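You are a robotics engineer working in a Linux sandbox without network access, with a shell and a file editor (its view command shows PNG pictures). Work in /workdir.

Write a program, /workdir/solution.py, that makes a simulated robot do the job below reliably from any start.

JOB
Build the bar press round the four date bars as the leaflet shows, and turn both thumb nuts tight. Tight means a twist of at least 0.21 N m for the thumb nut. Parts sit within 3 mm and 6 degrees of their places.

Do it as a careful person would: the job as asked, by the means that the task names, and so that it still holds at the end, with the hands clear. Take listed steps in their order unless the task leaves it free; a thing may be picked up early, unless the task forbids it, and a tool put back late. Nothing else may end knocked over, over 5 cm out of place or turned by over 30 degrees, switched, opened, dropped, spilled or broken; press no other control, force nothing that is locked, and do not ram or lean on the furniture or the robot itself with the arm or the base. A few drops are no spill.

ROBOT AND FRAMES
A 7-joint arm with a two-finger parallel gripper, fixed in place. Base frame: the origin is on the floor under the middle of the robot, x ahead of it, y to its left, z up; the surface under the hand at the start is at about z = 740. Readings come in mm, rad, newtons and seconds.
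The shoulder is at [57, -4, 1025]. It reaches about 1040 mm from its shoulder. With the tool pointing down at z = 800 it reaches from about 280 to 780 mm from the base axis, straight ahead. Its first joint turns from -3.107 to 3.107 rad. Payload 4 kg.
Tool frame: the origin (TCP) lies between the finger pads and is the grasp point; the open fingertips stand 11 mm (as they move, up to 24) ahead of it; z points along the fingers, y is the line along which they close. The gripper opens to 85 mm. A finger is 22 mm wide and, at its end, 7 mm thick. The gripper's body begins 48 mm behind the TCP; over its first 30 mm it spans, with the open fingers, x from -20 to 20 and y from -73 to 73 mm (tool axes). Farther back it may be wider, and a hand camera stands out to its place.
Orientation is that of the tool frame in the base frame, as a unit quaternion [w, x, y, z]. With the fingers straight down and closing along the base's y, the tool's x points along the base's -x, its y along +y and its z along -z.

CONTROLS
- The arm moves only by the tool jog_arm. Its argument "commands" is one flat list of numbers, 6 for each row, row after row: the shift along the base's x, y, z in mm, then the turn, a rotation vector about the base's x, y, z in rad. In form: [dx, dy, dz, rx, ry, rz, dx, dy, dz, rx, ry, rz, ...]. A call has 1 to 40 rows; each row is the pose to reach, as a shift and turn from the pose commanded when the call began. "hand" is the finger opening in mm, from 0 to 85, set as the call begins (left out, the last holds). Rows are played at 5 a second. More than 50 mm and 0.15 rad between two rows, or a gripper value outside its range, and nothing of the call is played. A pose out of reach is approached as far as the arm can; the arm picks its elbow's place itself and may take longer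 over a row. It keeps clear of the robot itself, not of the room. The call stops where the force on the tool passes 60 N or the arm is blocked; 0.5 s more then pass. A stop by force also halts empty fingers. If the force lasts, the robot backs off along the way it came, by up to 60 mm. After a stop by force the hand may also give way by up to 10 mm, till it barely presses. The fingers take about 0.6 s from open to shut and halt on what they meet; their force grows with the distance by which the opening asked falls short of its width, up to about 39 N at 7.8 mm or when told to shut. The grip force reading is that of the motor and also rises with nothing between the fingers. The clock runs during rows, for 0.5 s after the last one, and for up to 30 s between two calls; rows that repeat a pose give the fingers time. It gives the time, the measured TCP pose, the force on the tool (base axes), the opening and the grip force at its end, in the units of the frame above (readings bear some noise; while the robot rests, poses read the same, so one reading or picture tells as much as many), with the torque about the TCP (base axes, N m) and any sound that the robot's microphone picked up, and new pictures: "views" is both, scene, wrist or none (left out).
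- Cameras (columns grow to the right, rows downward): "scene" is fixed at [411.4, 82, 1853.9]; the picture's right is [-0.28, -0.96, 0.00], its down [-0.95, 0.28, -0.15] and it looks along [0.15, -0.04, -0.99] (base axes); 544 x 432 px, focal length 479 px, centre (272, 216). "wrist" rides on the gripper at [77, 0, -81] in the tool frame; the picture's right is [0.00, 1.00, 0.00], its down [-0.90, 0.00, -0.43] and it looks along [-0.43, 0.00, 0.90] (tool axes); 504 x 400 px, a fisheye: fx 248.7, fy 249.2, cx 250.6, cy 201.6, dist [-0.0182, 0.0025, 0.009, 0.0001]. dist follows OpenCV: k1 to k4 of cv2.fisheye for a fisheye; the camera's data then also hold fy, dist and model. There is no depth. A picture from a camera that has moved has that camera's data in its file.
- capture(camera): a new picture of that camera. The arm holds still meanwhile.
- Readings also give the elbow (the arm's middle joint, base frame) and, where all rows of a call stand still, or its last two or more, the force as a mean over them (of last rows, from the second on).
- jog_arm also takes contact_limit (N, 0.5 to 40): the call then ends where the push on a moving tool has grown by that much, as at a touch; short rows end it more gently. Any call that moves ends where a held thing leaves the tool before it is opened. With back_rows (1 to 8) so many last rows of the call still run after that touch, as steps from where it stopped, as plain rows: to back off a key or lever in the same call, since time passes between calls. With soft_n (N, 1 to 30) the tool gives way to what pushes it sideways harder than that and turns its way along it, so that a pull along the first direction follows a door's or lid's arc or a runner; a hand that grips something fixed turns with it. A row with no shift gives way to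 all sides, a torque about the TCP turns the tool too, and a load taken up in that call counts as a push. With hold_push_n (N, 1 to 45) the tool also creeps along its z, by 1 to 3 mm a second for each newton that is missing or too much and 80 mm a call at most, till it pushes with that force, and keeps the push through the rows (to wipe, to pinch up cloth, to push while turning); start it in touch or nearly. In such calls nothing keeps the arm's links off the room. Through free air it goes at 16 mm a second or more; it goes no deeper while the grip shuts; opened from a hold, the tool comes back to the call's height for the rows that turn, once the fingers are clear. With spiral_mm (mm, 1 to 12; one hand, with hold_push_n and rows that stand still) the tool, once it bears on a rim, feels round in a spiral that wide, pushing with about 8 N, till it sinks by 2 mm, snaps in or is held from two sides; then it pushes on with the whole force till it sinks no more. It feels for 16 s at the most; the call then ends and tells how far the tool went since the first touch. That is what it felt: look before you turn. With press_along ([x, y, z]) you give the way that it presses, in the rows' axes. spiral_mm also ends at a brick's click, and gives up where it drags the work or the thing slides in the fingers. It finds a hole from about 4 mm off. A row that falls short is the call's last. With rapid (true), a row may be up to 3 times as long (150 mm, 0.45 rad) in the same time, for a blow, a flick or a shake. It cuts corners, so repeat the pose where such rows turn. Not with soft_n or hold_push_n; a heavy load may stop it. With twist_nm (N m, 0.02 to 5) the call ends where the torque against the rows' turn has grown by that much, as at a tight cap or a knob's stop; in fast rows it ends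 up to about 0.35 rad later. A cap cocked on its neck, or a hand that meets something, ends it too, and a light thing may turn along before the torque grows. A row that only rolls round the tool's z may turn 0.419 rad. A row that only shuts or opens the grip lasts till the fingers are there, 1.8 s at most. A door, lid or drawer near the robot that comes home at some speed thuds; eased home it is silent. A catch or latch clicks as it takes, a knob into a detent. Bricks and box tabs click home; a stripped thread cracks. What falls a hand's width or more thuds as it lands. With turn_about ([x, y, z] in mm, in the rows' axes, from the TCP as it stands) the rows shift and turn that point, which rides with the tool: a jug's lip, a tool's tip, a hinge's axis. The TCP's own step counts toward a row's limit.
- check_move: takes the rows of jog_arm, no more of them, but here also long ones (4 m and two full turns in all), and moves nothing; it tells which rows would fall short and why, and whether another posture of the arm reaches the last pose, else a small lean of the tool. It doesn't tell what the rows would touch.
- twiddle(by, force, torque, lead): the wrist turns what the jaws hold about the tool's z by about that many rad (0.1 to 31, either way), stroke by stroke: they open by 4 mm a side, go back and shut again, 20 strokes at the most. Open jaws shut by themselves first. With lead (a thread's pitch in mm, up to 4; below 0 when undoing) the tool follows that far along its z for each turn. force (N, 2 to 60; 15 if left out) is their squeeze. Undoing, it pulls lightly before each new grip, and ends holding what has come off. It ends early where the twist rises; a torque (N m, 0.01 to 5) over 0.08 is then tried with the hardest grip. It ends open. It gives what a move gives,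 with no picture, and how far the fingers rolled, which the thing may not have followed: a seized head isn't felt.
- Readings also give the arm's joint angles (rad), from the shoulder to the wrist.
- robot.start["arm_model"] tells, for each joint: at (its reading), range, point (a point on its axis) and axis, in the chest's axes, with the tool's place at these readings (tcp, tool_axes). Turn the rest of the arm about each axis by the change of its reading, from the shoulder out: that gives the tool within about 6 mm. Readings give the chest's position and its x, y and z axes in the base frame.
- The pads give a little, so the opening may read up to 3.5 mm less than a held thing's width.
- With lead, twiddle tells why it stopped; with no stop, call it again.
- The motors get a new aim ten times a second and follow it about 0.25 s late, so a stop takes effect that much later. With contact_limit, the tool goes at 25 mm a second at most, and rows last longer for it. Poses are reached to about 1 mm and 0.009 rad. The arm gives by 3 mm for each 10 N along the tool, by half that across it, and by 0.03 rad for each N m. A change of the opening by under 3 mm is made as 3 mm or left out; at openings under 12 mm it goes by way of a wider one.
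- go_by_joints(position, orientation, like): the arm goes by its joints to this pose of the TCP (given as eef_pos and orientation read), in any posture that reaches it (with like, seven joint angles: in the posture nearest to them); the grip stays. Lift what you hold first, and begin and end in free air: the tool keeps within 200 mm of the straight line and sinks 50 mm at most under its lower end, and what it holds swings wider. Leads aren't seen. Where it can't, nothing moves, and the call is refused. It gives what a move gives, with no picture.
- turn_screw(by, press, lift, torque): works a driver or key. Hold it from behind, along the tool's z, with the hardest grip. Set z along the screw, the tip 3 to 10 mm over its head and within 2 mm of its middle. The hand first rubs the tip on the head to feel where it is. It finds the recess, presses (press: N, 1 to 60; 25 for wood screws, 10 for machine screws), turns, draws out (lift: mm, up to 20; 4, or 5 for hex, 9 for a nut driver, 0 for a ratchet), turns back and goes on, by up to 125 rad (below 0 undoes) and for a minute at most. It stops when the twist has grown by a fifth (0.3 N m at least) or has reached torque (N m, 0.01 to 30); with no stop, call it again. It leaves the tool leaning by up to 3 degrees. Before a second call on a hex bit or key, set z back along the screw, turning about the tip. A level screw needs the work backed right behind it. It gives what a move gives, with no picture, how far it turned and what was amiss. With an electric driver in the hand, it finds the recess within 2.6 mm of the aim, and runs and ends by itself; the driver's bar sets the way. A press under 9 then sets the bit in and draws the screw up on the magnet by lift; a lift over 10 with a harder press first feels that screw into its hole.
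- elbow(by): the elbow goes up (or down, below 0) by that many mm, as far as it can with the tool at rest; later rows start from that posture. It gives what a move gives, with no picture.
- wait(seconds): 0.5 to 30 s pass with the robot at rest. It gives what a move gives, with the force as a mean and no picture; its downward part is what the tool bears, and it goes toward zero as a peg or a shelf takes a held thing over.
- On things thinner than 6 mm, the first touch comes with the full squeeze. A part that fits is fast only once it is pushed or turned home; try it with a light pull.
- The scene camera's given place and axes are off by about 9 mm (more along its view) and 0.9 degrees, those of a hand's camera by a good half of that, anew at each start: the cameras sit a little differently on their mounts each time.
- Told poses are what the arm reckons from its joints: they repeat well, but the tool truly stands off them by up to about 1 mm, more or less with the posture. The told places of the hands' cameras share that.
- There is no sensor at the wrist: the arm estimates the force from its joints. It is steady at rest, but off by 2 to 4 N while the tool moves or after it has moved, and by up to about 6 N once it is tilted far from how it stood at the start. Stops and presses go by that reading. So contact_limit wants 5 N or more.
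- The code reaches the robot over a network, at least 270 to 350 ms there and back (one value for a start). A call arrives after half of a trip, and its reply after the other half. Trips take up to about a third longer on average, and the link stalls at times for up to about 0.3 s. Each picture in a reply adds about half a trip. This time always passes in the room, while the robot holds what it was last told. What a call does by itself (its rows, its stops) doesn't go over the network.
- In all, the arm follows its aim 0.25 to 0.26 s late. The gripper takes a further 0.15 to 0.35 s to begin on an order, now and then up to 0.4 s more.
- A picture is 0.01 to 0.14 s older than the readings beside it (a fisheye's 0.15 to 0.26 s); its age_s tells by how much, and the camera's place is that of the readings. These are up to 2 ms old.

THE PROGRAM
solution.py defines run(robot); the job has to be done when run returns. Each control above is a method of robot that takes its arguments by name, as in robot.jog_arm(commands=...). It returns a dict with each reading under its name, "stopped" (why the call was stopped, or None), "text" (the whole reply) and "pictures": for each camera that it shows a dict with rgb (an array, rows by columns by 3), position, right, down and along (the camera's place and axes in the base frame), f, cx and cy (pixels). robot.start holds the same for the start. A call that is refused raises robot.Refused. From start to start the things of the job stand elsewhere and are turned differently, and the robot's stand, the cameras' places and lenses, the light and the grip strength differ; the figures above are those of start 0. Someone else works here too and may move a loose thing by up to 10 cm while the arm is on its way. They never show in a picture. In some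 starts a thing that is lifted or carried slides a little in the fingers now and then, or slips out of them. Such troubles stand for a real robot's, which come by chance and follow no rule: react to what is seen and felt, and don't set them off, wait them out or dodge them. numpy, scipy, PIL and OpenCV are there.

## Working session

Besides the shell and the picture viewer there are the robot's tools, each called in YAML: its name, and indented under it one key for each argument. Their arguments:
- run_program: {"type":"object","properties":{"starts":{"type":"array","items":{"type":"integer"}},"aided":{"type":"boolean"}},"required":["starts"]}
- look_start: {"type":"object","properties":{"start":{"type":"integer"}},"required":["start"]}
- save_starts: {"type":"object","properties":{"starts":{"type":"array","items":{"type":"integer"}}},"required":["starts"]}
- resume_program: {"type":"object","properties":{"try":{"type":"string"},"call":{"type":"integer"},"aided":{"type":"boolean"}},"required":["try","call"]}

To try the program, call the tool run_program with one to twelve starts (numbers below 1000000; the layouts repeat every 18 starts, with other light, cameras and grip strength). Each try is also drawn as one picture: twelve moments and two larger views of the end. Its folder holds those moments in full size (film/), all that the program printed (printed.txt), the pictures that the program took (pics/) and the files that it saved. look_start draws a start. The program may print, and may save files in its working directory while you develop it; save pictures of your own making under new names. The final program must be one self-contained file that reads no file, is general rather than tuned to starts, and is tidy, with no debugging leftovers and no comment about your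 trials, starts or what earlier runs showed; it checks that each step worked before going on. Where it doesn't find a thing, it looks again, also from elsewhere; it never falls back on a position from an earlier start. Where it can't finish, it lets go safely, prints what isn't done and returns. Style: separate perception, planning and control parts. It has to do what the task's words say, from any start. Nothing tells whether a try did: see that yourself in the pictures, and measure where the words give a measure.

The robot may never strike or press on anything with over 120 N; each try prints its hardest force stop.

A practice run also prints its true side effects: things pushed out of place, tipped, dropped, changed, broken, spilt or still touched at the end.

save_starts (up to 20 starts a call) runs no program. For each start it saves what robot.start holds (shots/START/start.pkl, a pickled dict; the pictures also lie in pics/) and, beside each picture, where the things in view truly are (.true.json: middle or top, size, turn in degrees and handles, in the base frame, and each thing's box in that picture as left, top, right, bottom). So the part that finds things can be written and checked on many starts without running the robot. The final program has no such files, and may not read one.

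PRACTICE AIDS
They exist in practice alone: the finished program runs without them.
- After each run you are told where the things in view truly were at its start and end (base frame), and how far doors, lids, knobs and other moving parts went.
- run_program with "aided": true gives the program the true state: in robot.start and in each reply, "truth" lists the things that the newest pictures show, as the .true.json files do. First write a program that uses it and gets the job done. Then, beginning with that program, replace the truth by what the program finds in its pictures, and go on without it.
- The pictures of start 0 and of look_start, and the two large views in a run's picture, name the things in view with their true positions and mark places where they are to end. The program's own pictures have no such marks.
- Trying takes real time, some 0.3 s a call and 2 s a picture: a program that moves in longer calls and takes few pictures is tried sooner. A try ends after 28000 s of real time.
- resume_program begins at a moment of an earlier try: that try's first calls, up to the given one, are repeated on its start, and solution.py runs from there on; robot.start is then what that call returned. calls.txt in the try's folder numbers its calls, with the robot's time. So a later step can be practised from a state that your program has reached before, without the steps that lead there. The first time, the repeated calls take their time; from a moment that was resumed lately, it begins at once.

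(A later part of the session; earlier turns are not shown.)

View /workdir/tmp/a.png

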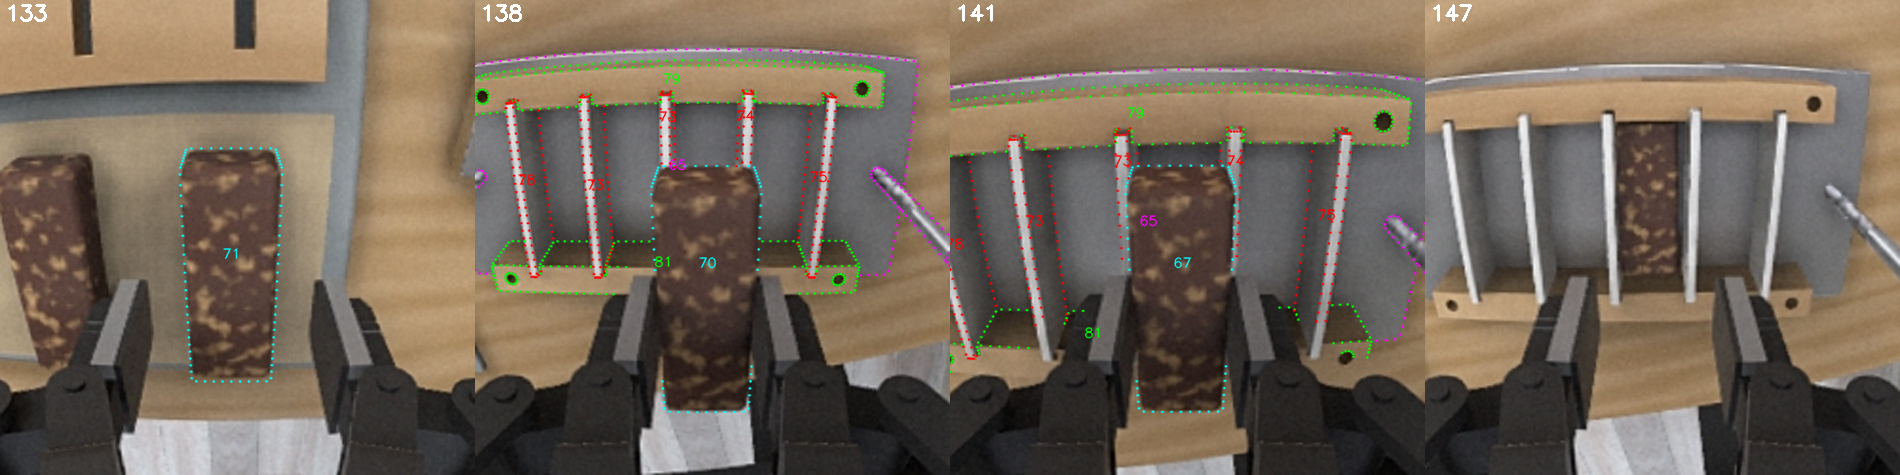

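```bash
cd /workdir; wc -l src/*.py dev/dbg.py; cat src/10_geometry.py src/20_models.py src/30_camera.py
```

```text
  131 src/10_geometry.py
  161 src/20_models.py
  103 src/30_camera.py
  166 src/31_fit.py
  270 src/32_find.py
  320 src/40_plan.py
   92 src/50_arm.py
  351 src/60_job.py
   69 dev/dbg.py
 1663 total
"""Builds the bar press round four date bars and turns both thumb nuts tight.

The file has five parts: geometry, models of the things, perception (hand camera only), planning and
control. Lengths are in mm and angles in rad. A "place" is a 4x4 matrix from a thing's frame to the
robot's base frame.
"""
import functools
import itertools
from dataclasses import dataclass, field, replace

import cv2
import numpy as np
from scipy import ndimage
from scipy.optimize import linprog
from scipy.spatial.transform import Rotation

# ======================================================================================================
# Geometry
# ======================================================================================================

X, Y, Z = np.eye(3)
DEG = np.pi / 180


def pose(position=(0, 0, 0), turn=(0, 0, 0)):
    """A place from a position and a rotation vector or matrix."""
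    turn = np.asarray(turn, float)
    place = np.eye(4)
    place[:3, :3] = turn if turn.ndim == 2 else cv2.Rodrigues(turn)[0]
    place[:3, 3] = position
    return place


def inverse(place):
    return pose(-place[:3, :3].T @ place[:3, 3], place[:3, :3].T)


def apply(place, points):
    return np.asarray(points, float) @ place[:3, :3].T + place[:3, 3]


def shifted(place, by):
    return pose(by) @ place


def nudged(place, pivot, step):
    """The place after a shift step[:3] and a turn step[3:], both given in the pivot's frame."""
    return pivot @ pose(step[:3], step[3:6]) @ inverse(pivot) @ place


def rotation_vector(place):
    return Rotation.from_matrix(place[:3, :3]).as_rotvec()


def tilt(place):
    """The angle between the frame's z axis and the vertical."""
    return np.arccos(np.clip(place[2, 2], -1, 1))


def heading(vector):
    return np.arctan2(vector[1], vector[0])


def wrap(angle):
    return (angle + np.pi) % (2 * np.pi) - np.pi


def unit(vectors):
    return vectors / (np.linalg.norm(vectors, axis=-1, keepdims=True) + 1e-12)


def turn_between(a, b):
    """The rotation vector that takes the unit vector a to b by the shortest way."""
    axis = np.cross(a, b)
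    return unit(axis) * np.arctan2(np.linalg.norm(axis), a @ b)


def ramp(value, zero, one):
    return np.clip((value - zero) / (one - zero), 0, 1)


@dataclass
class Solid:
    """A box, or a cylinder along z, round the origin of its place."""
    place: np.ndarray
    half: np.ndarray
    round: bool = False

    def moved(self, place, grow=0.0):
        return Solid(place @ self.place, self.half + grow, self.round)

    def distance(self, points):
        """The points' distances from the surface, below zero inside."""
        local = np.abs((points - self.place[:3, 3]) @ self.place[:3, :3])
        if self.round:
            beyond = np.stack([np.hypot(local[:, 0], local[:, 1]) - self.half[0], local[:, 2] - self.half[2]], 1)
        else:
            beyond = local - self.half
        return np.linalg.norm(np.maximum(beyond, 0), axis=1) + np.minimum(beyond.max(1), 0)

    def hides(self, eye, points):
        """Which of the points it hides from the eye."""
        start = (eye - self.place[:3, 3]) @ self.place[:3, :3]
        rays = (points - eye) @ self.place[:3, :3] + 1e-9
        low, high = (-self.half - start) / rays, (self.half - start) / rays
        enter, leave = np.minimum(low, high).max(1), np.maximum(low, high).min(1)
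        if self.round:
            square = (rays[:, :2] ** 2).sum(1)
            nearest = -(rays[:, :2] @ start[:2]) / square
            chord = np.sqrt(np.maximum(nearest ** 2 - (start[:2] @ start[:2] - self.half[0] ** 2) / square, 0))
            enter, leave = np.maximum(enter, nearest - chord), np.minimum(leave, nearest + chord)
        return np.maximum(enter, 0) < np.minimum(leave, 1)

    def surface(self, spacing):
        """Points that cover its surface."""
        counts = np.ceil(2 * self.half / spacing).astype(int) + 1
        grid = np.stack(np.meshgrid(*[np.linspace(-1, 1, n) for n in counts]), -1).reshape(-1, 3)
        grid = grid[np.abs(grid).max(1) > 0.999]
        if self.round:
            grid[:, :2] = unit(grid[:, :2]) * np.abs(grid[:, :2]).max(1, keepdims=True)
        return apply(self.place, grid * self.half)


def box(length, width, bottom, top, x=0.0, y=0.0):
    return Solid(pose((x, y, (bottom + top) / 2)), np.array([length, width, top - bottom]) / 2)


def post(diameter, bottom, top, x=0.0, y=0.0):
    return Solid(pose((x, y, (bottom + top) / 2)), np.array([diameter, diameter, top - bottom]) / 2, True)


# ======================================================================================================
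# Models of the things and of the hand
# ======================================================================================================

@dataclass
class Edges:
    """Points on edges, with the edge's direction and the normals of the two faces that meet there."""
    points: np.ndarray
    along: np.ndarray
    first: np.ndarray
    second: np.ndarray
    smooth: np.ndarray  # lines on a round face, which only show where they form its outline

    def __getitem__(self, which):
        return Edges(*[column[which] for column in vars(self).values()])

    def moved(self, place):
        turn = place[:3, :3].T
        return Edges(apply(place, self.points), self.along @ turn, self.first @ turn, self.second @ turn, self.smooth)


def stations(half, spacing):
    count = max(4, round(2 * half / spacing))
    return ((np.arange(count) + 0.5) / count * 2 - 1) * half


def circle(count, start=0.0):
    angles = (np.arange(count) + start) * 2 * np.pi / count
    return np.stack([np.cos(angles), np.sin(angles), 0 * angles], 1)


def rim(centre, radius, face, spacing, hole=False):
    for out in circle(max(12, round(2 * np.pi * radius / spacing))):
        yield centre + radius * out, np.cross(Z, out), face, -out if hole else out, False


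def edges_of(solid, spacing):
    centre, half = solid.place[:3, 3], solid.half
    if solid.round:
        for face in (Z, -Z):
            yield from rim(centre + face * half[2], half[0], face, spacing)
        for out, before, after in zip(circle(32), circle(32, -0.5), circle(32, 0.5)):
            for height in stations(half[2], spacing):
                yield centre + half[0] * out + height * Z, Z, before, after, True
        return
    for along, one, two in ((X, Y, Z), (Y, X, Z), (Z, X, Y)):
        for first, second in itertools.product((one, -one), (two, -two)):
            for station in stations(half @ along, spacing):
                yield centre + (first + second) * half + station * along, along, first, second, False


@dataclass(eq=False)
class Shape:
    """A kind of thing. Its origin is under its middle, x runs along it and z is up as it is built in."""
    name: str
    colour: str
    solids: list
    holes: tuple = ()  # x and diameter of holes that run through along z
    spacing: float = 4.0
    turns: int = 2  # in how many turns about z it looks the same

    def __post_init__(self):
        corners = np.array([s.place[:3, 3] + side * s.half for s in self.solids for side in (-1, 1)])
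        self.size = np.ptp(corners, axis=0)
        self.span = np.linalg.norm(self.size)
        self.centre = Z * self.size[2] / 2
        self.skin = np.vstack([solid.surface(self.spacing) for solid in self.solids])
        rows = [row for solid in self.solids for row in edges_of(solid, self.spacing)]
        edges = Edges(*map(np.array, zip(*rows)))
        filled = sum(self.contains(edges.points + 0.2 * (a * edges.first + b * edges.second))
                     for a, b in ((1, 1), (1, -1), (-1, 1)))
        rows = [row for row, count in zip(rows, filled) if row[4] or count in (0, 2)]
        for (x, diameter), (height, face) in itertools.product(self.holes, ((self.size[2], Z), (0, -Z))):
            rows += rim(x * X + height * Z, diameter / 2, face, 1.5, hole=True)
        self.edges = Edges(*map(np.array, zip(*rows)))

    def contains(self, points):
        return np.any([solid.distance(points) < 0 for solid in self.solids], axis=0).astype(int)

    def equals(self, place):
        """The places in which it looks the same as in this one."""
        return [place @ pose(turn=Z * 2 * np.pi * k / self.turns) for k in range(self.turns)]

    def resting(self, turn):
        """Its place when it lies on z = 0 with its middle over the origin, turned so."""
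        place = pose(turn=turn) @ pose(-self.centre)
        return shifted(place, -Z * apply(place, self.skin)[:, 2].min())


TABLE_Z = 740.0
STUD_X, STUD_TOP = 108.0, 102.0
PIN_X, PIN_Y = 85.0, 48.0
BASE_TOP = 10.0
GROOVES = (0.0, -35.0, 35.0, -70.0, 70.0)
CELLS = (-17.5, 17.5, -52.5, 52.5)
RACK_SLOTS = (-88.0, -44.0, 0.0, 44.0, 88.0)

MAT = Shape("mat", "grey", [box(307, 248, 0, 8)], spacing=12)
RACK = Shape("rack", "wood", [box(219, 108, 0, 10)], spacing=8)
BASE = Shape("base", "grey",
             [box(249.1, 123.8, 0, BASE_TOP)]
             + [post(7.6, BASE_TOP, STUD_TOP, x) for x in (-STUD_X, STUD_X)]
             + [post(5.3, BASE_TOP, 25, x, y) for x in (-PIN_X, PIN_X) for y in (-PIN_Y, PIN_Y)], spacing=5)
BASE.edges = BASE.edges[BASE.edges.points[:, 2] > BASE_TOP - 0.1]  # its sides mirror the table
WALL = Shape("wall", "wood",
             [box(190, 11, 0, 28, y=-2.5)]
             + [box(29.8, 7, 0, 28, x, 4.5) for x in CELLS] + [box(22.4, 7, 0, 28, x, 4.5) for x in (-83.8, 83.8)],
             holes=((-PIN_X, 6.8), (PIN_X, 6.8)), turns=1)
PLATE = Shape("plate", "white", [box(88, 3.7, 0, 32)])
BAR = Shape("bar", "brown", [box(75, 27, 0, 20)], spacing=3)
BLOCK = Shape("block", "brown", [box(78, 29, 0, 12), box(44, 18, 12, 34)], spacing=3)
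BEAM = Shape("beam", "grey", [box(244, 28, 0, 14)], holes=((-STUD_X, 10), (STUD_X, 10)), spacing=5)
SPACER = Shape("spacer", "black", [post(22, 0, 12)], holes=((0, 9.4),), spacing=2, turns=24)
NUT = Shape("nut", "brass", [post(16, 0, 5), post(29.5, 5, 16)], holes=((0, 8.7),), spacing=2, turns=24)
PARTS = {WALL: 2, PLATE: 5, BAR: 4, BLOCK: 4, BEAM: 1, SPACER: 2, NUT: 2}
ONE_WAY_UP = (BLOCK, NUT)


@dataclass(eq=False)
class Thing:
    shape: Shape
    place: np.ndarray
    score: float = 0.0  # how well the pictures bear it out, from 0 to 1
    seen: int = 0  # how many of its edge points they show

    @property
    def centre(self):
        return apply(self.place, self.shape.centre)

    def solids(self, grow=0.0):
        return [solid.moved(self.place, grow) for solid in self.shape.solids]


def finger_reach(gap):
    """How far the fingertips stand ahead of the TCP."""
    return 24.3 - 57.15 * (1 - np.sqrt(1 - (gap / 114.3 - 0.1) ** 2))


def link(start, end, width, thickness):
    """A link of a finger between two joints, which are given as y and z in the tool's frame."""
    start, end = np.array([0, *start]), np.array([0, *end])
    return Solid(pose((start + end) / 2, X * np.arctan2(end[2] - start[2], end[1] - start[1])),
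                 np.array([width, np.linalg.norm(end - start) + thickness, thickness]) / 2)


def gripper(gap):
    """The fingers and the palm in the tool's frame."""
    tip, inner = finger_reach(gap), gap / 2
    solids = [box(40, 84, -80, -50)]
    for side in (-1, 1):
        knuckle = (side * (inner + 25.5), tip - 51.3)
        solids += [box(22, 7.6, tip - 38, tip, y=side * (inner + 3.8)),
                   link((side * (inner + 7.5), tip - 42), knuckle, 27, 11),
                   link(knuckle, (side * (55.5 + 0.08 * gap), -64 - 0.28 * gap), 27, 11),
                   link((side * 13, -77.5), (side * (inner + 7.5), tip - 44.4), 39, 12)]
    return solids


WRIST = [post(88, -330, -80), box(65, 80, -130, -66, x=72)]


# ======================================================================================================
# Perception: the hand camera
# ======================================================================================================

def tones(light):
    """Log brightness, red against green and green against blue, from linear RGB."""
    red, green, blue = np.moveaxis(np.log(255 * np.maximum(light, 0) ** (1 / 2.2) + 8), -1, 0)
    return np.stack([(red + green + blue) / 3, red - green, green - blue], -1)


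def likeness(colour, tone):
    """How much these tones, taken relative to the table's wood, look like the colour: 0 to 1."""
    bright = tone[..., 0]
    warm = 1 + 1.55 * tone[..., 1] + 2.05 * tone[..., 2]  # 0 for grey, 1 for wood
    red = 0.8 * tone[..., 1] - 0.6 * tone[..., 2]
    if colour == "grey":
        return ramp(warm, 0.7, 0.4) * ramp(bright, -1.0, -0.6)
    if colour == "white":
        return ramp(warm, 0.75, 0.45) * ramp(bright, -0.8, 0.25)
    if colour == "black":
        return ramp(warm, 0.7, 0.4) * ramp(bright, -0.3, -0.7)
    if colour == "brass":
        return ramp(red, -0.05, -0.13)
    if colour == "brown":
        return ramp(red, 0.025, 0.055) * ramp(warm, 0.25, 0.5) * ramp(bright, 0.15, -0.1)
    return ramp(warm, 0.4, 0.65) * ramp(np.abs(red), 0.065, 0.035)


def edge_strength(step):
    """How clear an edge with this step in tone is: 0 to 1."""
    square = (step ** 2) @ np.array([1.0, 2.5, 2.5], np.float32)
    return square / (square + 0.08 ** 2)


def picture_axes(picture):
    return Rotation.from_matrix(np.column_stack([picture[k] for k in ("right", "down", "along")])).as_matrix()


def tool_place(reply):
    return pose(reply["eef_pos"], Rotation.from_quat(np.roll(reply["orientation"], -1)).as_matrix())


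class Camera:
    """The hand camera: its lens, its place on the tool, and the tone in which it shows the table."""

    def __init__(self, start):
        self.lens = start["pictures"]["wrist"]
        self.told_mount = inverse(tool_place(start)) @ pose(self.lens["position"], picture_axes(self.lens))
        self.mount = self.told_mount
        self.wood = None

    def balance(self, views):
        """Takes the table's tone from views that mostly show the table."""
        tone = np.vstack([view.sample for view in views])
        warmth = tone[:, 1] + tone[:, 2]
        warm = tone[warmth > np.percentile(warmth, 98) - 0.2]
        self.wood = np.median(warm, axis=0)

    def pixels(self, points):
        """The pixels of points in the camera's frame."""
        radius = np.hypot(points[..., 0], points[..., 1]) + 1e-9
        angle = np.arctan2(radius, points[..., 2])
        scale = angle * np.polyval([*self.lens["dist"][::-1], 1], angle ** 2) / radius
        return np.stack([self.lens["f"] * scale * points[..., 0] + self.lens["cx"],
                         self.lens["fy"] * scale * points[..., 1] + self.lens["cy"]], -1)


class View:
    """One picture, with the place of the tool that took it."""

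    def __init__(self, camera, reply):
        picture = reply["pictures"]["wrist"]
        self.camera = camera
        self.tool = pose(reply["eef_pos"], picture_axes(picture) @ camera.told_mount[:3, :3].T)
        self.hand = [solid.moved(self.tool, 1.0) for solid in gripper(reply["finger_gap"])]
        self.light = cv2.GaussianBlur((picture["rgb"].astype(np.float32) / 255) ** 2.2, (0, 0), 0.5)
        self.sample = tones(self.light[20:220:4, 80:-80:4]).reshape(-1, 3)

    @property
    def eye(self):
        return self.tool @ self.camera.mount

    def wood(self):
        """The table's tone, as bright as it is in this picture."""
        wood = self.camera.wood
        table = np.abs(self.sample[:, 1:] - wood[1:]).max(1) < 0.04
        bright = np.percentile(self.sample[table, 0], 60) if table.sum() > 200 else wood[0]
        return np.array([bright, wood[1], wood[2]], np.float32)

    def pixels(self, points):
        return self.camera.pixels(apply(inverse(self.eye), points))

    def margin(self, pixels):
        """How far the pixels lie inside the picture and its lens's circle."""
        half = np.array(self.light.shape[1::-1]) / 2
        off = np.abs(pixels - half)
        return np.minimum((half - off).min(-1), 1.03 * half[0] - np.linalg.norm(off, axis=-1))

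    def at(self, pixels):
        pixels = pixels.astype(np.float32)
        return cv2.remap(self.light, pixels[..., 0], pixels[..., 1], cv2.INTER_LINEAR, borderMode=cv2.BORDER_REPLICATE)
```

```bash
cd /workdir; cat src/31_fit.py src/32_find.py
```

```text
# ======================================================================================================
# Perception: fitting models to the edges in pictures
# ======================================================================================================

@dataclass
class Marks:
    """A model's visible edge points in one view, and the picture's edges that lie across each of them."""
    points: np.ndarray
    slopes: np.ndarray  # pixels across the edge for each mm that the point moves
    swell: np.ndarray  # the same for each mm that the model is too lean all round
    offsets: np.ndarray  # pixels from the point to each of the picture's edges
    strengths: np.ndarray

    def motion(self, pivot):
        """Pixels across the edges for each unit of a step in the pivot's frame."""
        turn = pivot[:3, :3]
        return np.hstack([self.slopes @ turn, np.cross(self.points - pivot[:3, 3], self.slopes) @ turn])


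def visible_edges(view, thing, screens):
    eye = view.eye[:3, 3]
    edges = thing.shape.edges.moved(thing.place)
    first, second = [((eye - edges.points) * face).sum(1) > 0 for face in (edges.first, edges.second)]
    edges = edges[np.where(edges.smooth | (thing.shape is BAR), first ^ second, first | second)]
    edges = edges[view.margin(view.pixels(edges.points)) > 4]
    for solid in thing.solids(-0.4) + view.hand + screens:
        edges = edges[~solid.hides(eye, edges.points)]
    return edges


def in_the_way(view, thing, others):
    """The solids of those other things that can hide a part of this one."""
    eye = view.eye[:3, 3]

    def cone(some):
        ray = some.centre - eye
        return unit(ray), np.arcsin(min(1, some.shape.span / 2 / np.linalg.norm(ray)))

    axis, angle = cone(thing)
    near = [other for other in others
            if other is not thing and np.arccos(min(1, cone(other)[0] @ axis)) < angle + cone(other)[1]]
    return [solid for other in near for solid in other.solids(-0.4)]


def find_marks(view, thing, others, radius, count):
    """Looks up to radius pixels to both sides of the thing's edges, for the count best edges there."""
    edges = visible_edges(view, thing, in_the_way(view, thing, others))
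    if not len(edges.points):
        return Marks(edges.points, edges.points, np.zeros(0), np.zeros((0, count)), np.zeros((0, count)))
    pixels = view.pixels(edges.points)
    derivative = np.stack([view.pixels(edges.points + 0.1 * axis) - pixels for axis in (X, Y, Z)], -1) / 0.1
    along = unit(np.einsum("nij,nj->ni", derivative, edges.along))
    across = along[:, ::-1] * (-1, 1)
    slopes = np.einsum("nij,ni->nj", derivative, across)
    swell = ((edges.first + edges.second) * slopes).sum(1) / (1 + (edges.first * edges.second).sum(1))
    outward = np.where(swell < 0, -1, 1)[:, None]
    across, slopes = across * outward, slopes * outward

    steps = np.arange(-radius - 2, radius + 2.1, 0.5)
    line = pixels[:, None] + steps[:, None] * across[:, None]
    light = sum(view.at(line + side * along[:, None]) for side in (-1.2, 0, 1.2)) / 3
    change = light[:, 2:] - light[:, :-2]
    change = np.linalg.norm(change - 0.5 * change.mean(-1, keepdims=True), axis=-1)
    before, middle, after = change[:, 2:-4], change[:, 3:-3], change[:, 4:-2]
    offsets = steps[4:-4] + np.clip(0.25 * (before - after) / np.minimum(before - 2 * middle + after, -1e-9), -1, 1)

    tone = tones(light) - view.wood()
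    colour = likeness(thing.shape.colour, tone)
    inside, outside = colour[:, :-8], colour[:, 8:]
    sight = view.eye[:3, 3] - edges.points
    crease = ((sight * edges.first).sum(1) > 0) & ((sight * edges.second).sum(1) > 0)
    suits = np.where(crease[:, None], 0.15 + 0.425 * (inside + outside), (0.15 + 0.85 * inside) * (1 - 0.35 * outside))
    if thing.shape is BAR:  # a speckle has brown beyond it, the bar's outline has not
        beyond = [likeness("brown", tones(view.at(line + far * across[:, None])) - view.wood()) for far in (4, 6, 8)]
        suits = suits * (1 - 0.7 * np.mean(beyond, axis=0)[:, 4:-4])
    strengths = edge_strength(tone[:, 7:-1] - tone[:, 1:-7]) * suits * ((middle >= before) & (middle > after))
    best = np.argsort(-strengths, axis=1)[:, :count]
    offsets, strengths = np.take_along_axis(offsets, best, 1), np.take_along_axis(strengths, best, 1)
    return Marks(edges.points, slopes, np.abs(swell), offsets, strengths)


def agreement(motion, offsets, strengths, steps, width):
    """For each step and mark: the weight of the edge that suits it best, and the way left to that edge."""
    gaps = offsets.astype(np.float32) - (steps @ motion.T).astype(np.float32)[..., None]
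    weights = strengths.astype(np.float32) / (1 + (gaps / np.float32(width)) ** 2) ** 2
    best = weights.argmax(-1)[..., None]
    return np.take_along_axis(weights, best, -1)[..., 0], np.take_along_axis(gaps, best, -1)[..., 0]


def best_step(motion, offsets, strengths, spread, so_far, widths, tries):
    """The step that lays most marks onto edges, climbing from many starts within the spread."""
    steps = np.random.default_rng(0).normal(size=(tries, len(spread))) * spread - so_far
    steps[0] = 0
    products = (motion[:, :, None] * motion[:, None]).reshape(len(motion), -1)

    def keep_best(count, width, every=1):
        weights, _ = agreement(motion[::every], offsets[::every], strengths[::every], steps, width)
        return steps[np.argsort((((steps + so_far) / spread) ** 2).sum(1) / 2 - every * weights.sum(1))[:count]]

    steps = keep_best(32, widths[0], 1 + len(motion) // 120)
    for width in widths:
        for _ in range(3):
            weights, gaps = agreement(motion, offsets, strengths, steps, width)
            weights = weights * 2 / width ** 2
            curvature = (weights @ products).reshape(len(steps), len(spread), -1) + np.diag(spread ** -2.0)
            pull = (weights * gaps) @ motion - (steps + so_far) / spread ** 2
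            steps = steps + np.linalg.solve(curvature, pull[..., None])[..., 0]
        steps = keep_best(max(1, len(steps) // 2), width)
    return steps[0]


def spread_of(shift, height, lean, turn):
    """How far a guess may be off: sideways and in height in mm, in lean and about z in degrees."""
    return np.array([shift, shift, height, lean * DEG, lean * DEG, turn * DEG]) + 1e-5


def stacked(marks):
    return np.vstack([m.offsets for m in marks]), np.vstack([m.strengths for m in marks])


def fit(things, views, spread, others=(), pivot=None):
    """Moves the things, as one rigid body, onto the views' edges. Gives them anew, each with its score.

    The spread holds in the pivot's frame, or else in the base's axes about the first thing's centre.
    """
    pivot = pose(things[0].centre) if pivot is None else pivot
    others = [other for other in others if other not in things]
    scale = max(view.camera.lens["f"] / np.linalg.norm(view.eye[:3, 3] - pivot[:3, 3]) for view in views)
    wide = int(np.clip(2 * scale * max(spread[:3].max(), spread[3:].max() * things[0].shape.size.max() / 2), 4, 24))
    total = np.zeros(6)
    for radius, widths, tries in ((wide, (max(2, wide / 4), 2, 1.3), 1500), (4, (1.5, 1), 1), (2, (1,), 1)):
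        moved = [Thing(thing.shape, nudged(thing.place, pivot, total)) for thing in things]
        marks = [find_marks(view, thing, moved + others, radius, 2 + radius // 5) for thing in moved for view in views]
        motion = np.vstack([np.column_stack([m.motion(pivot @ pose(total[:3])), m.swell]) for m in marks])
        if len(motion) < 10:
            return moved
        step = best_step(motion, *stacked(marks), np.append(spread, 0.2), np.append(total, 0), widths, tries)
        total = total + step[:6]
    weights = agreement(motion, *stacked(marks), step[None], 2.0)[0][0]
    ends = np.cumsum([len(m.points) for m in marks])[len(views) - 1::len(views)]
    return [Thing(thing.shape, nudged(thing.place, pivot, total), float(own.sum() / (len(own) + 5)), len(own))
            for thing, own in zip(things, np.split(weights, ends))]


def joint_score(things):
    return sum(thing.score * thing.seen for thing in things) / (sum(thing.seen for thing in things) + 5)


def calibrate(camera, base, views):
    """Finds the camera's true place on the tool, and with it the base's place, from views of the base."""
    plate = Shape("plate of the base", BASE.colour, BASE.solids[:1])
    plate.edges = plate.edges[plate.edges.points[:, 2] > BASE_TOP - 0.1]
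    spread = np.concatenate([spread_of(8, 0, 0, 2), spread_of(5, 5, 0.5, 0.5)])
    total = np.zeros(12)
    place = base.place
    for shape, radius, widths, tries in ((plate, 24, (10, 6, 4), 300), (plate, 10, (4, 3, 2), 1),
                                         (BASE, 4, (2, 1), 1), (BASE, 2, (1,), 1)):
        marks = [find_marks(view, Thing(shape, place), [], radius, 2 + radius // 5) for view in views]
        motion = np.vstack([np.hstack([m.motion(place), -m.motion(view.eye)]) for m, view in zip(marks, views)])
        step = best_step(motion, *stacked(marks), spread, total, widths, tries)
        total = total + step
        place = base.place @ pose(total[:3], total[3:6])
        camera.mount = camera.told_mount @ pose(total[6:9], total[9:])
    return Thing(BASE, place, float(agreement(motion, *stacked(marks), step[None], 2.0)[0].mean()))


# ======================================================================================================
# Perception: finding things
# ======================================================================================================

FOUND = 0.4  # the least score of a thing that is really there


class Chart:
    """A rectangle of the table as seen from straight above, put together from views."""
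    CELL = 1.5

    def __init__(self, views, low, high):
        self.views = views
        self.grid = np.stack(np.meshgrid(*[np.arange(a, b, self.CELL) for a, b in zip(low, high)], indexing="ij"), -1)
        self.levels = {}
        self.seen = None

    def tone(self, height):
        """The tones of what lies at this height; the nearer a view, the more it counts."""
        if height not in self.levels:
            points = np.dstack([self.grid, np.full(self.grid.shape[:2], height)])
            total, weights = 0, 1e-9
            for view in self.views:
                pixels = view.pixels(points)
                clear = np.minimum(view.margin(pixels), view.camera.lens["cy"] + 32 - pixels[..., 1])
                weight = ramp(clear, 0, 15) * (300 / np.linalg.norm(points - view.eye[:3, 3], axis=-1)) ** 12
                total = total + weight[..., None] * (tones(view.at(pixels)) - view.wood())
                weights = weights + weight[..., None]
            self.levels[height] = (total / weights).astype(np.float32)
            self.seen = weights[..., 0] > 1e-6
        return self.levels[height]

    def outlines(self, colour, height, directions):
        """For each direction: where a face of this colour has an edge that looks out that way."""
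        def slide(layer, by):
            matrix = np.array([[1, 0, -by[1] / self.CELL], [0, 1, -by[0] / self.CELL]])
            return cv2.warpAffine(layer, matrix, layer.shape[1::-1], borderMode=cv2.BORDER_REPLICATE)

        tone = self.tone(height)
        like = likeness(colour, tone).astype(np.float32)
        maps = []
        for out in directions:
            step = slide(tone, 1.5 * out) - slide(tone, -1.5 * out)
            side = np.cross(Z, out)
            clear = edge_strength(step) * (1 - 0.7 * edge_strength((slide(tone, side) - slide(tone, -side)) / 2))
            maps.append(cv2.dilate(clear * (0.15 + 0.85 * slide(like, -2 * out)) * (1 - 0.35 * slide(like, 3 * out)),
                                   np.ones((3, 3), np.uint8)))
        return maps

    def guesses(self, shape, rest, count):
        """Up to count likely places of a shape that lies so, best first."""
        edges = shape.edges.moved(rest)
        edges = edges[(edges.first[:, 2] > 0.9) | (edges.second[:, 2] > 0.9)]
        if shape is BASE:
            edges = edges[edges.points[:, 2] < rest[2, 3] + BASE_TOP + 1]
        edges = edges[np.linspace(0, len(edges.points) - 1, min(len(edges.points), 70)).astype(int)]
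        heights = np.round(edges.points[:, 2] / 2) * 2
        facing = heading((edges.first + edges.second).T)
        pad = int(shape.span / 2 / self.CELL) + 2
        maps = {height: [np.pad(layer, pad) for layer in self.outlines(shape.colour, height, circle(16))]
                for height in set(heights)}
        rows, columns = self.grid.shape[:2]
        best, angles = np.zeros((rows, columns), np.float32), np.zeros((rows, columns), np.float32)
        for angle in np.arange(0, 2 * np.pi / max(shape.turns, 2), max(5 / shape.size[0], 2 * DEG)):
            cells = np.round(apply(pose(turn=Z * angle), edges.points) / self.CELL).astype(int) + pad
            score = np.zeros_like(best)
            for (row, column, _), height, way in zip(cells, heights, np.round((facing + angle) * 8 / np.pi) % 16):
                score += maps[height][int(way)][row:row + rows, column:column + columns]
            angles[score > best] = angle
            best = np.maximum(best, score)
        apart = 2 * int(max(shape.size[1] / 2, 8) / self.CELL) + 1
        peaks = np.argwhere((best == cv2.dilate(best, np.ones((apart, apart), np.uint8))) & (best > 0.25 * len(heights)))
        peaks = sorted(map(tuple, peaks), key=lambda peak: -best[peak])[:count]
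        return [Thing(shape, pose((*self.grid[peak], 0), Z * angles[peak]) @ rest, best[peak] / len(heights))
                for peak in peaks]


def overlap(one, other):
    """Whether two things would take up the same room."""
    if np.linalg.norm(one.centre - other.centre) > (one.shape.span + other.shape.span) / 2:
        return False
    for a, b in ((one, other), (other, one)):
        core = apply(a.place, a.shape.skin * 0.8 + a.shape.centre * 0.2)
        if np.any([solid.distance(core) < 0 for solid in b.solids(1.0)], axis=0).mean() > 0.1:
            return True
    return False


def right_way_up(thing):
    """The same thing with its z axis up, if it looks the same either way."""
    if thing.shape in ONE_WAY_UP or thing.place[2, 2] > -0.5:
        return thing
    return Thing(thing.shape, thing.place @ pose(2 * thing.shape.centre, Y * np.pi), thing.score)


def nearest_views(views, thing, count):
    def cost(view):
        pixel = view.pixels(thing.centre)
        hidden = view.margin(pixel) < 10 or pixel[1] > view.camera.lens["cy"] + 40
        return np.linalg.norm(view.eye[:3, 3] - thing.centre) + 1000 * hidden

    return sorted(views, key=cost)[:count]


def speckled(view, thing):
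    """Whether the thing's middle shows the speckles of a date bar."""
    grid = np.stack(np.meshgrid(np.arange(-28, 29, 2.0), np.arange(-6, 7, 2.0)), -1)
    points = apply(thing.place, np.dstack([grid, np.full(grid.shape[:2], thing.shape.centre[2])]))
    bright = tones(view.at(view.pixels(points + 5 * Z)))[..., 0]
    return np.median(np.abs(bright[:, 2:] - bright[:, :-2])) > 0.045


def longest_run(flags):
    """The first and last index of the longest run of true flags."""
    labels, _ = ndimage.label(flags)
    run = np.flatnonzero(labels == np.argmax(np.bincount(labels[labels > 0], minlength=2)))
    return run[[0, -1]]


def free_table(chart, covers):
    """The corners of the table's rectangle in front of the leaflet; the covers are things that lie on it."""
    table = likeness("wood", chart.tone(TABLE_Z)) > 0.5
    points = np.dstack([chart.grid, np.full(table.shape, TABLE_Z + 4)]).reshape(-1, 3)
    covered = np.any([thing.solids(12)[0].distance(points) < 0 for thing in covers], axis=0).reshape(table.shape)
    table = ndimage.maximum_filter((table & chart.seen) | covered, 5)
    right, left = longest_run(table[covered.any(1)].mean(0) > 0.5)
    near, far = longest_run(table[:, right:left].mean(1) > 0.8)
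    return chart.grid[near, right] + 3, chart.grid[far, left] - 3


@dataclass
class Scene:
    """What is known of the table."""
    low: np.ndarray  # corners of the free table top
    high: np.ndarray
    mats: list
    base: Thing
    racks: list = field(default_factory=list)
    built: list = field(default_factory=list)
    loose: list = field(default_factory=list)

    @property
    def press(self):
        return [self.base] + self.built

    @property
    def things(self):
        return self.mats + self.racks + self.press + self.loose

    def rack_slots(self):
        return [rack.place @ pose(X * x, Z * np.pi / 2) for rack in self.racks for x in RACK_SLOTS]

    def in_rack(self, thing):
        return thing.shape is PLATE and tilt(thing.place) < 30 * DEG and any(
            np.linalg.norm(thing.centre[:2] - slot[:2, 3]) < 10 for slot in self.rack_slots())

    def ground(self, points, supports):
        """The height of the table or of the supports under the points."""
        heights = np.full(len(points), TABLE_Z)
        for solid in [thing.solids()[0] for thing in supports]:
            over = solid.distance(points * (1, 1, 0) + Z * solid.place[2, 3]) < 0
            heights[over] = np.maximum(heights[over], solid.place[2, 3] + solid.half[2])
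        return heights

    def rested(self, thing):
        """The thing let down onto its lowest face, till its middle can sink no more."""
        up = thing.place[2, :3]
        axis = np.eye(3)[np.argmax(np.abs(up))]
        upright = pose(turn=turn_between(thing.place[:3, :3] @ axis * np.sign(up @ axis), Z)) @ thing.place
        place = shifted(thing.shape.resting(upright[:3, :3]), thing.centre * (1, 1, 0))
        points = apply(place, thing.shape.skin)
        points = points[points[:, 2] < 6]
        heights = self.ground(points, self.mats + [self.base] + ([] if self.in_rack(thing) else self.racks))
        rows = np.column_stack([np.ones(len(points)), points[:, :2] - thing.centre[:2]])
        height, along_x, along_y = linprog([1, 0, 0], -rows, points[:, 2] - heights,
                                           bounds=[(None, None), (-0.5, 0.5), (-0.5, 0.5)]).x
        lean = turn_between(Z, unit(np.array([-along_x, -along_y, 1])))
        return Thing(thing.shape, nudged(place, pose(thing.centre * (1, 1, 0)), np.array([0, 0, height, *lean])))

    def settle(self, guess, views, shift, others, toppled=False):
        """Fits a loose part. It is taken to rest upright on what is under it unless the pictures speak against that."""
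        def merit(thing):
            return thing.score - 0.05 * (tilt(thing.place) > 50 * DEG)

        starts = [guess.place]
        if guess.shape is WALL:
            starts.append(guess.place @ pose(turn=Z * np.pi))
        if toppled:
            middle = guess.place @ pose(guess.shape.centre)
            starts += [nudged(start, middle, np.array([0, 0, 0, quarters * np.pi / 2, 0, 0]))
                       for start in starts for quarters in ((1, 2, 3) if guess.shape in ONE_WAY_UP else (1,))]
        starts = [self.rested(Thing(guess.shape, start)) for start in starts]
        free = max([fit([start], views, spread_of(shift, 4, 7, 5), others)[0] for start in [guess] + starts], key=merit)
        rest = max([fit([start], views, spread_of(shift, 0.3, 0.1, 4), others)[0]
                    for start in starts + [self.rested(free)]], key=merit)
        return right_way_up(rest if merit(rest) > merit(free) - 0.05 else free)

    def find_loose(self, views):
        """Finds the rack and all parts that are not built in yet."""
        chart = Chart(views, self.low - 30, self.high + 30)
        rest = pose(Z * (TABLE_Z + MAT.size[2]))
        self.racks = [fit([rack], nearest_views(views, rack, 3), spread_of(4, 0.3, 0, 3))[0]
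                      for rack in chart.guesses(RACK, rest, 1)]
        wanted = {shape: count - sum(thing.shape is shape for thing in self.built) for shape, count in PARTS.items()}
        found = []
        for shape in [shape for shape, count in wanted.items() if count]:
            guesses = chart.guesses(shape, rest, wanted[shape] + (8 if shape.colour == "brown" else 3))
            if shape is PLATE:
                guesses += [Thing(PLATE, slot) for slot in self.rack_slots()]
            for guess in guesses:
                near = nearest_views(views, guess, 3)
                if (np.all((guess.centre[:2] > self.low - 10) & (guess.centre[:2] < self.high - (20, 0)))
                        and (shape.colour != "brown" or speckled(near[0], guess) == (shape is BAR))):
                    found.append(self.settle(guess, near, 4, self.racks + self.press, shape.colour == "brown"))
        self.loose = []
        for thing in sorted(found, key=lambda thing: -thing.score - 0.2 * self.in_rack(thing)):
            if (wanted[thing.shape] and thing.score > FOUND
                    and not any(overlap(thing, other) for other in self.built + self.loose)):
                self.loose.append(thing)
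                wanted[thing.shape] -= 1

    def follow_press(self, views, spread, others=()):
        """Fits the press, as far as it is built, to the views. Tells whether it is there."""
        self.move_press(pose((*self.base.place[:2, 3], TABLE_Z), Z * heading(self.base.place[:3, 0])))
        fitted = fit(self.press, views, spread, self.loose + list(others))
        if joint_score(fitted) < FOUND - 0.05:
            return False
        self.move_press(fitted[0].place)
        return True

    def move_press(self, place):
        for thing in self.built:
            thing.place = place @ inverse(self.base.place) @ thing.place
        self.base.place = place

    def find_press(self, views):
        """Finds the press again, wherever it stands. Tells whether it did."""
        chart = Chart(views, self.low, self.high)
        fits = []
        for guess in chart.guesses(BASE, pose(Z * TABLE_Z), 5):
            place = max(BASE.equals(guess.place), key=lambda place: place[:3, 0] @ self.base.place[:3, 0])
            press = [Thing(thing.shape, place @ inverse(self.base.place) @ thing.place) for thing in self.press]
            fits.append(fit(press, nearest_views(views, guess, 4), spread_of(5, 0.3, 0, 3)))
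        fits.append(fit(self.press, nearest_views(views, self.base, 4), spread_of(5, 0.3, 0, 3)))
        best = max(fits, key=joint_score)
        if joint_score(best) < FOUND - 0.05:
            return False
        self.move_press(best[0].place)
        return True


def find_scene(views):
    """The table with its mats and the base, or None."""
    chart = Chart(views, (250, -800), (950, 800))
    mats = chart.guesses(MAT, pose(Z * TABLE_Z), 2)
    bases = chart.guesses(BASE, pose(Z * TABLE_Z), 1)
    if len(mats) < 2 or not bases or bases[0].score < 0.6:
        return None
    return Scene(*free_table(chart, mats + bases), mats, bases[0])


def fit_held(shape, grip, view, others):
    """Fits a held part; grip is its place in the tool's frame. Gives the part and whether it has slid in the pads."""
    guess, pads = Thing(shape, view.tool @ grip), view.tool @ pose(Z * 16)
    still, slid = [fit([guess], [view], np.array([x, 0.3, z, 0.5 * DEG, pitch * DEG, 0.4 * DEG]), others, pads)[0]
                   for x, z, pitch in ((0.7, 0.5, 0.4), (2.5, 5, 5))]
    has_slid = (slid.score - still.score) * still.seen > 3.5 and slid.score > 1.08 * still.score
    return (slid if has_slid else still), has_slid
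```

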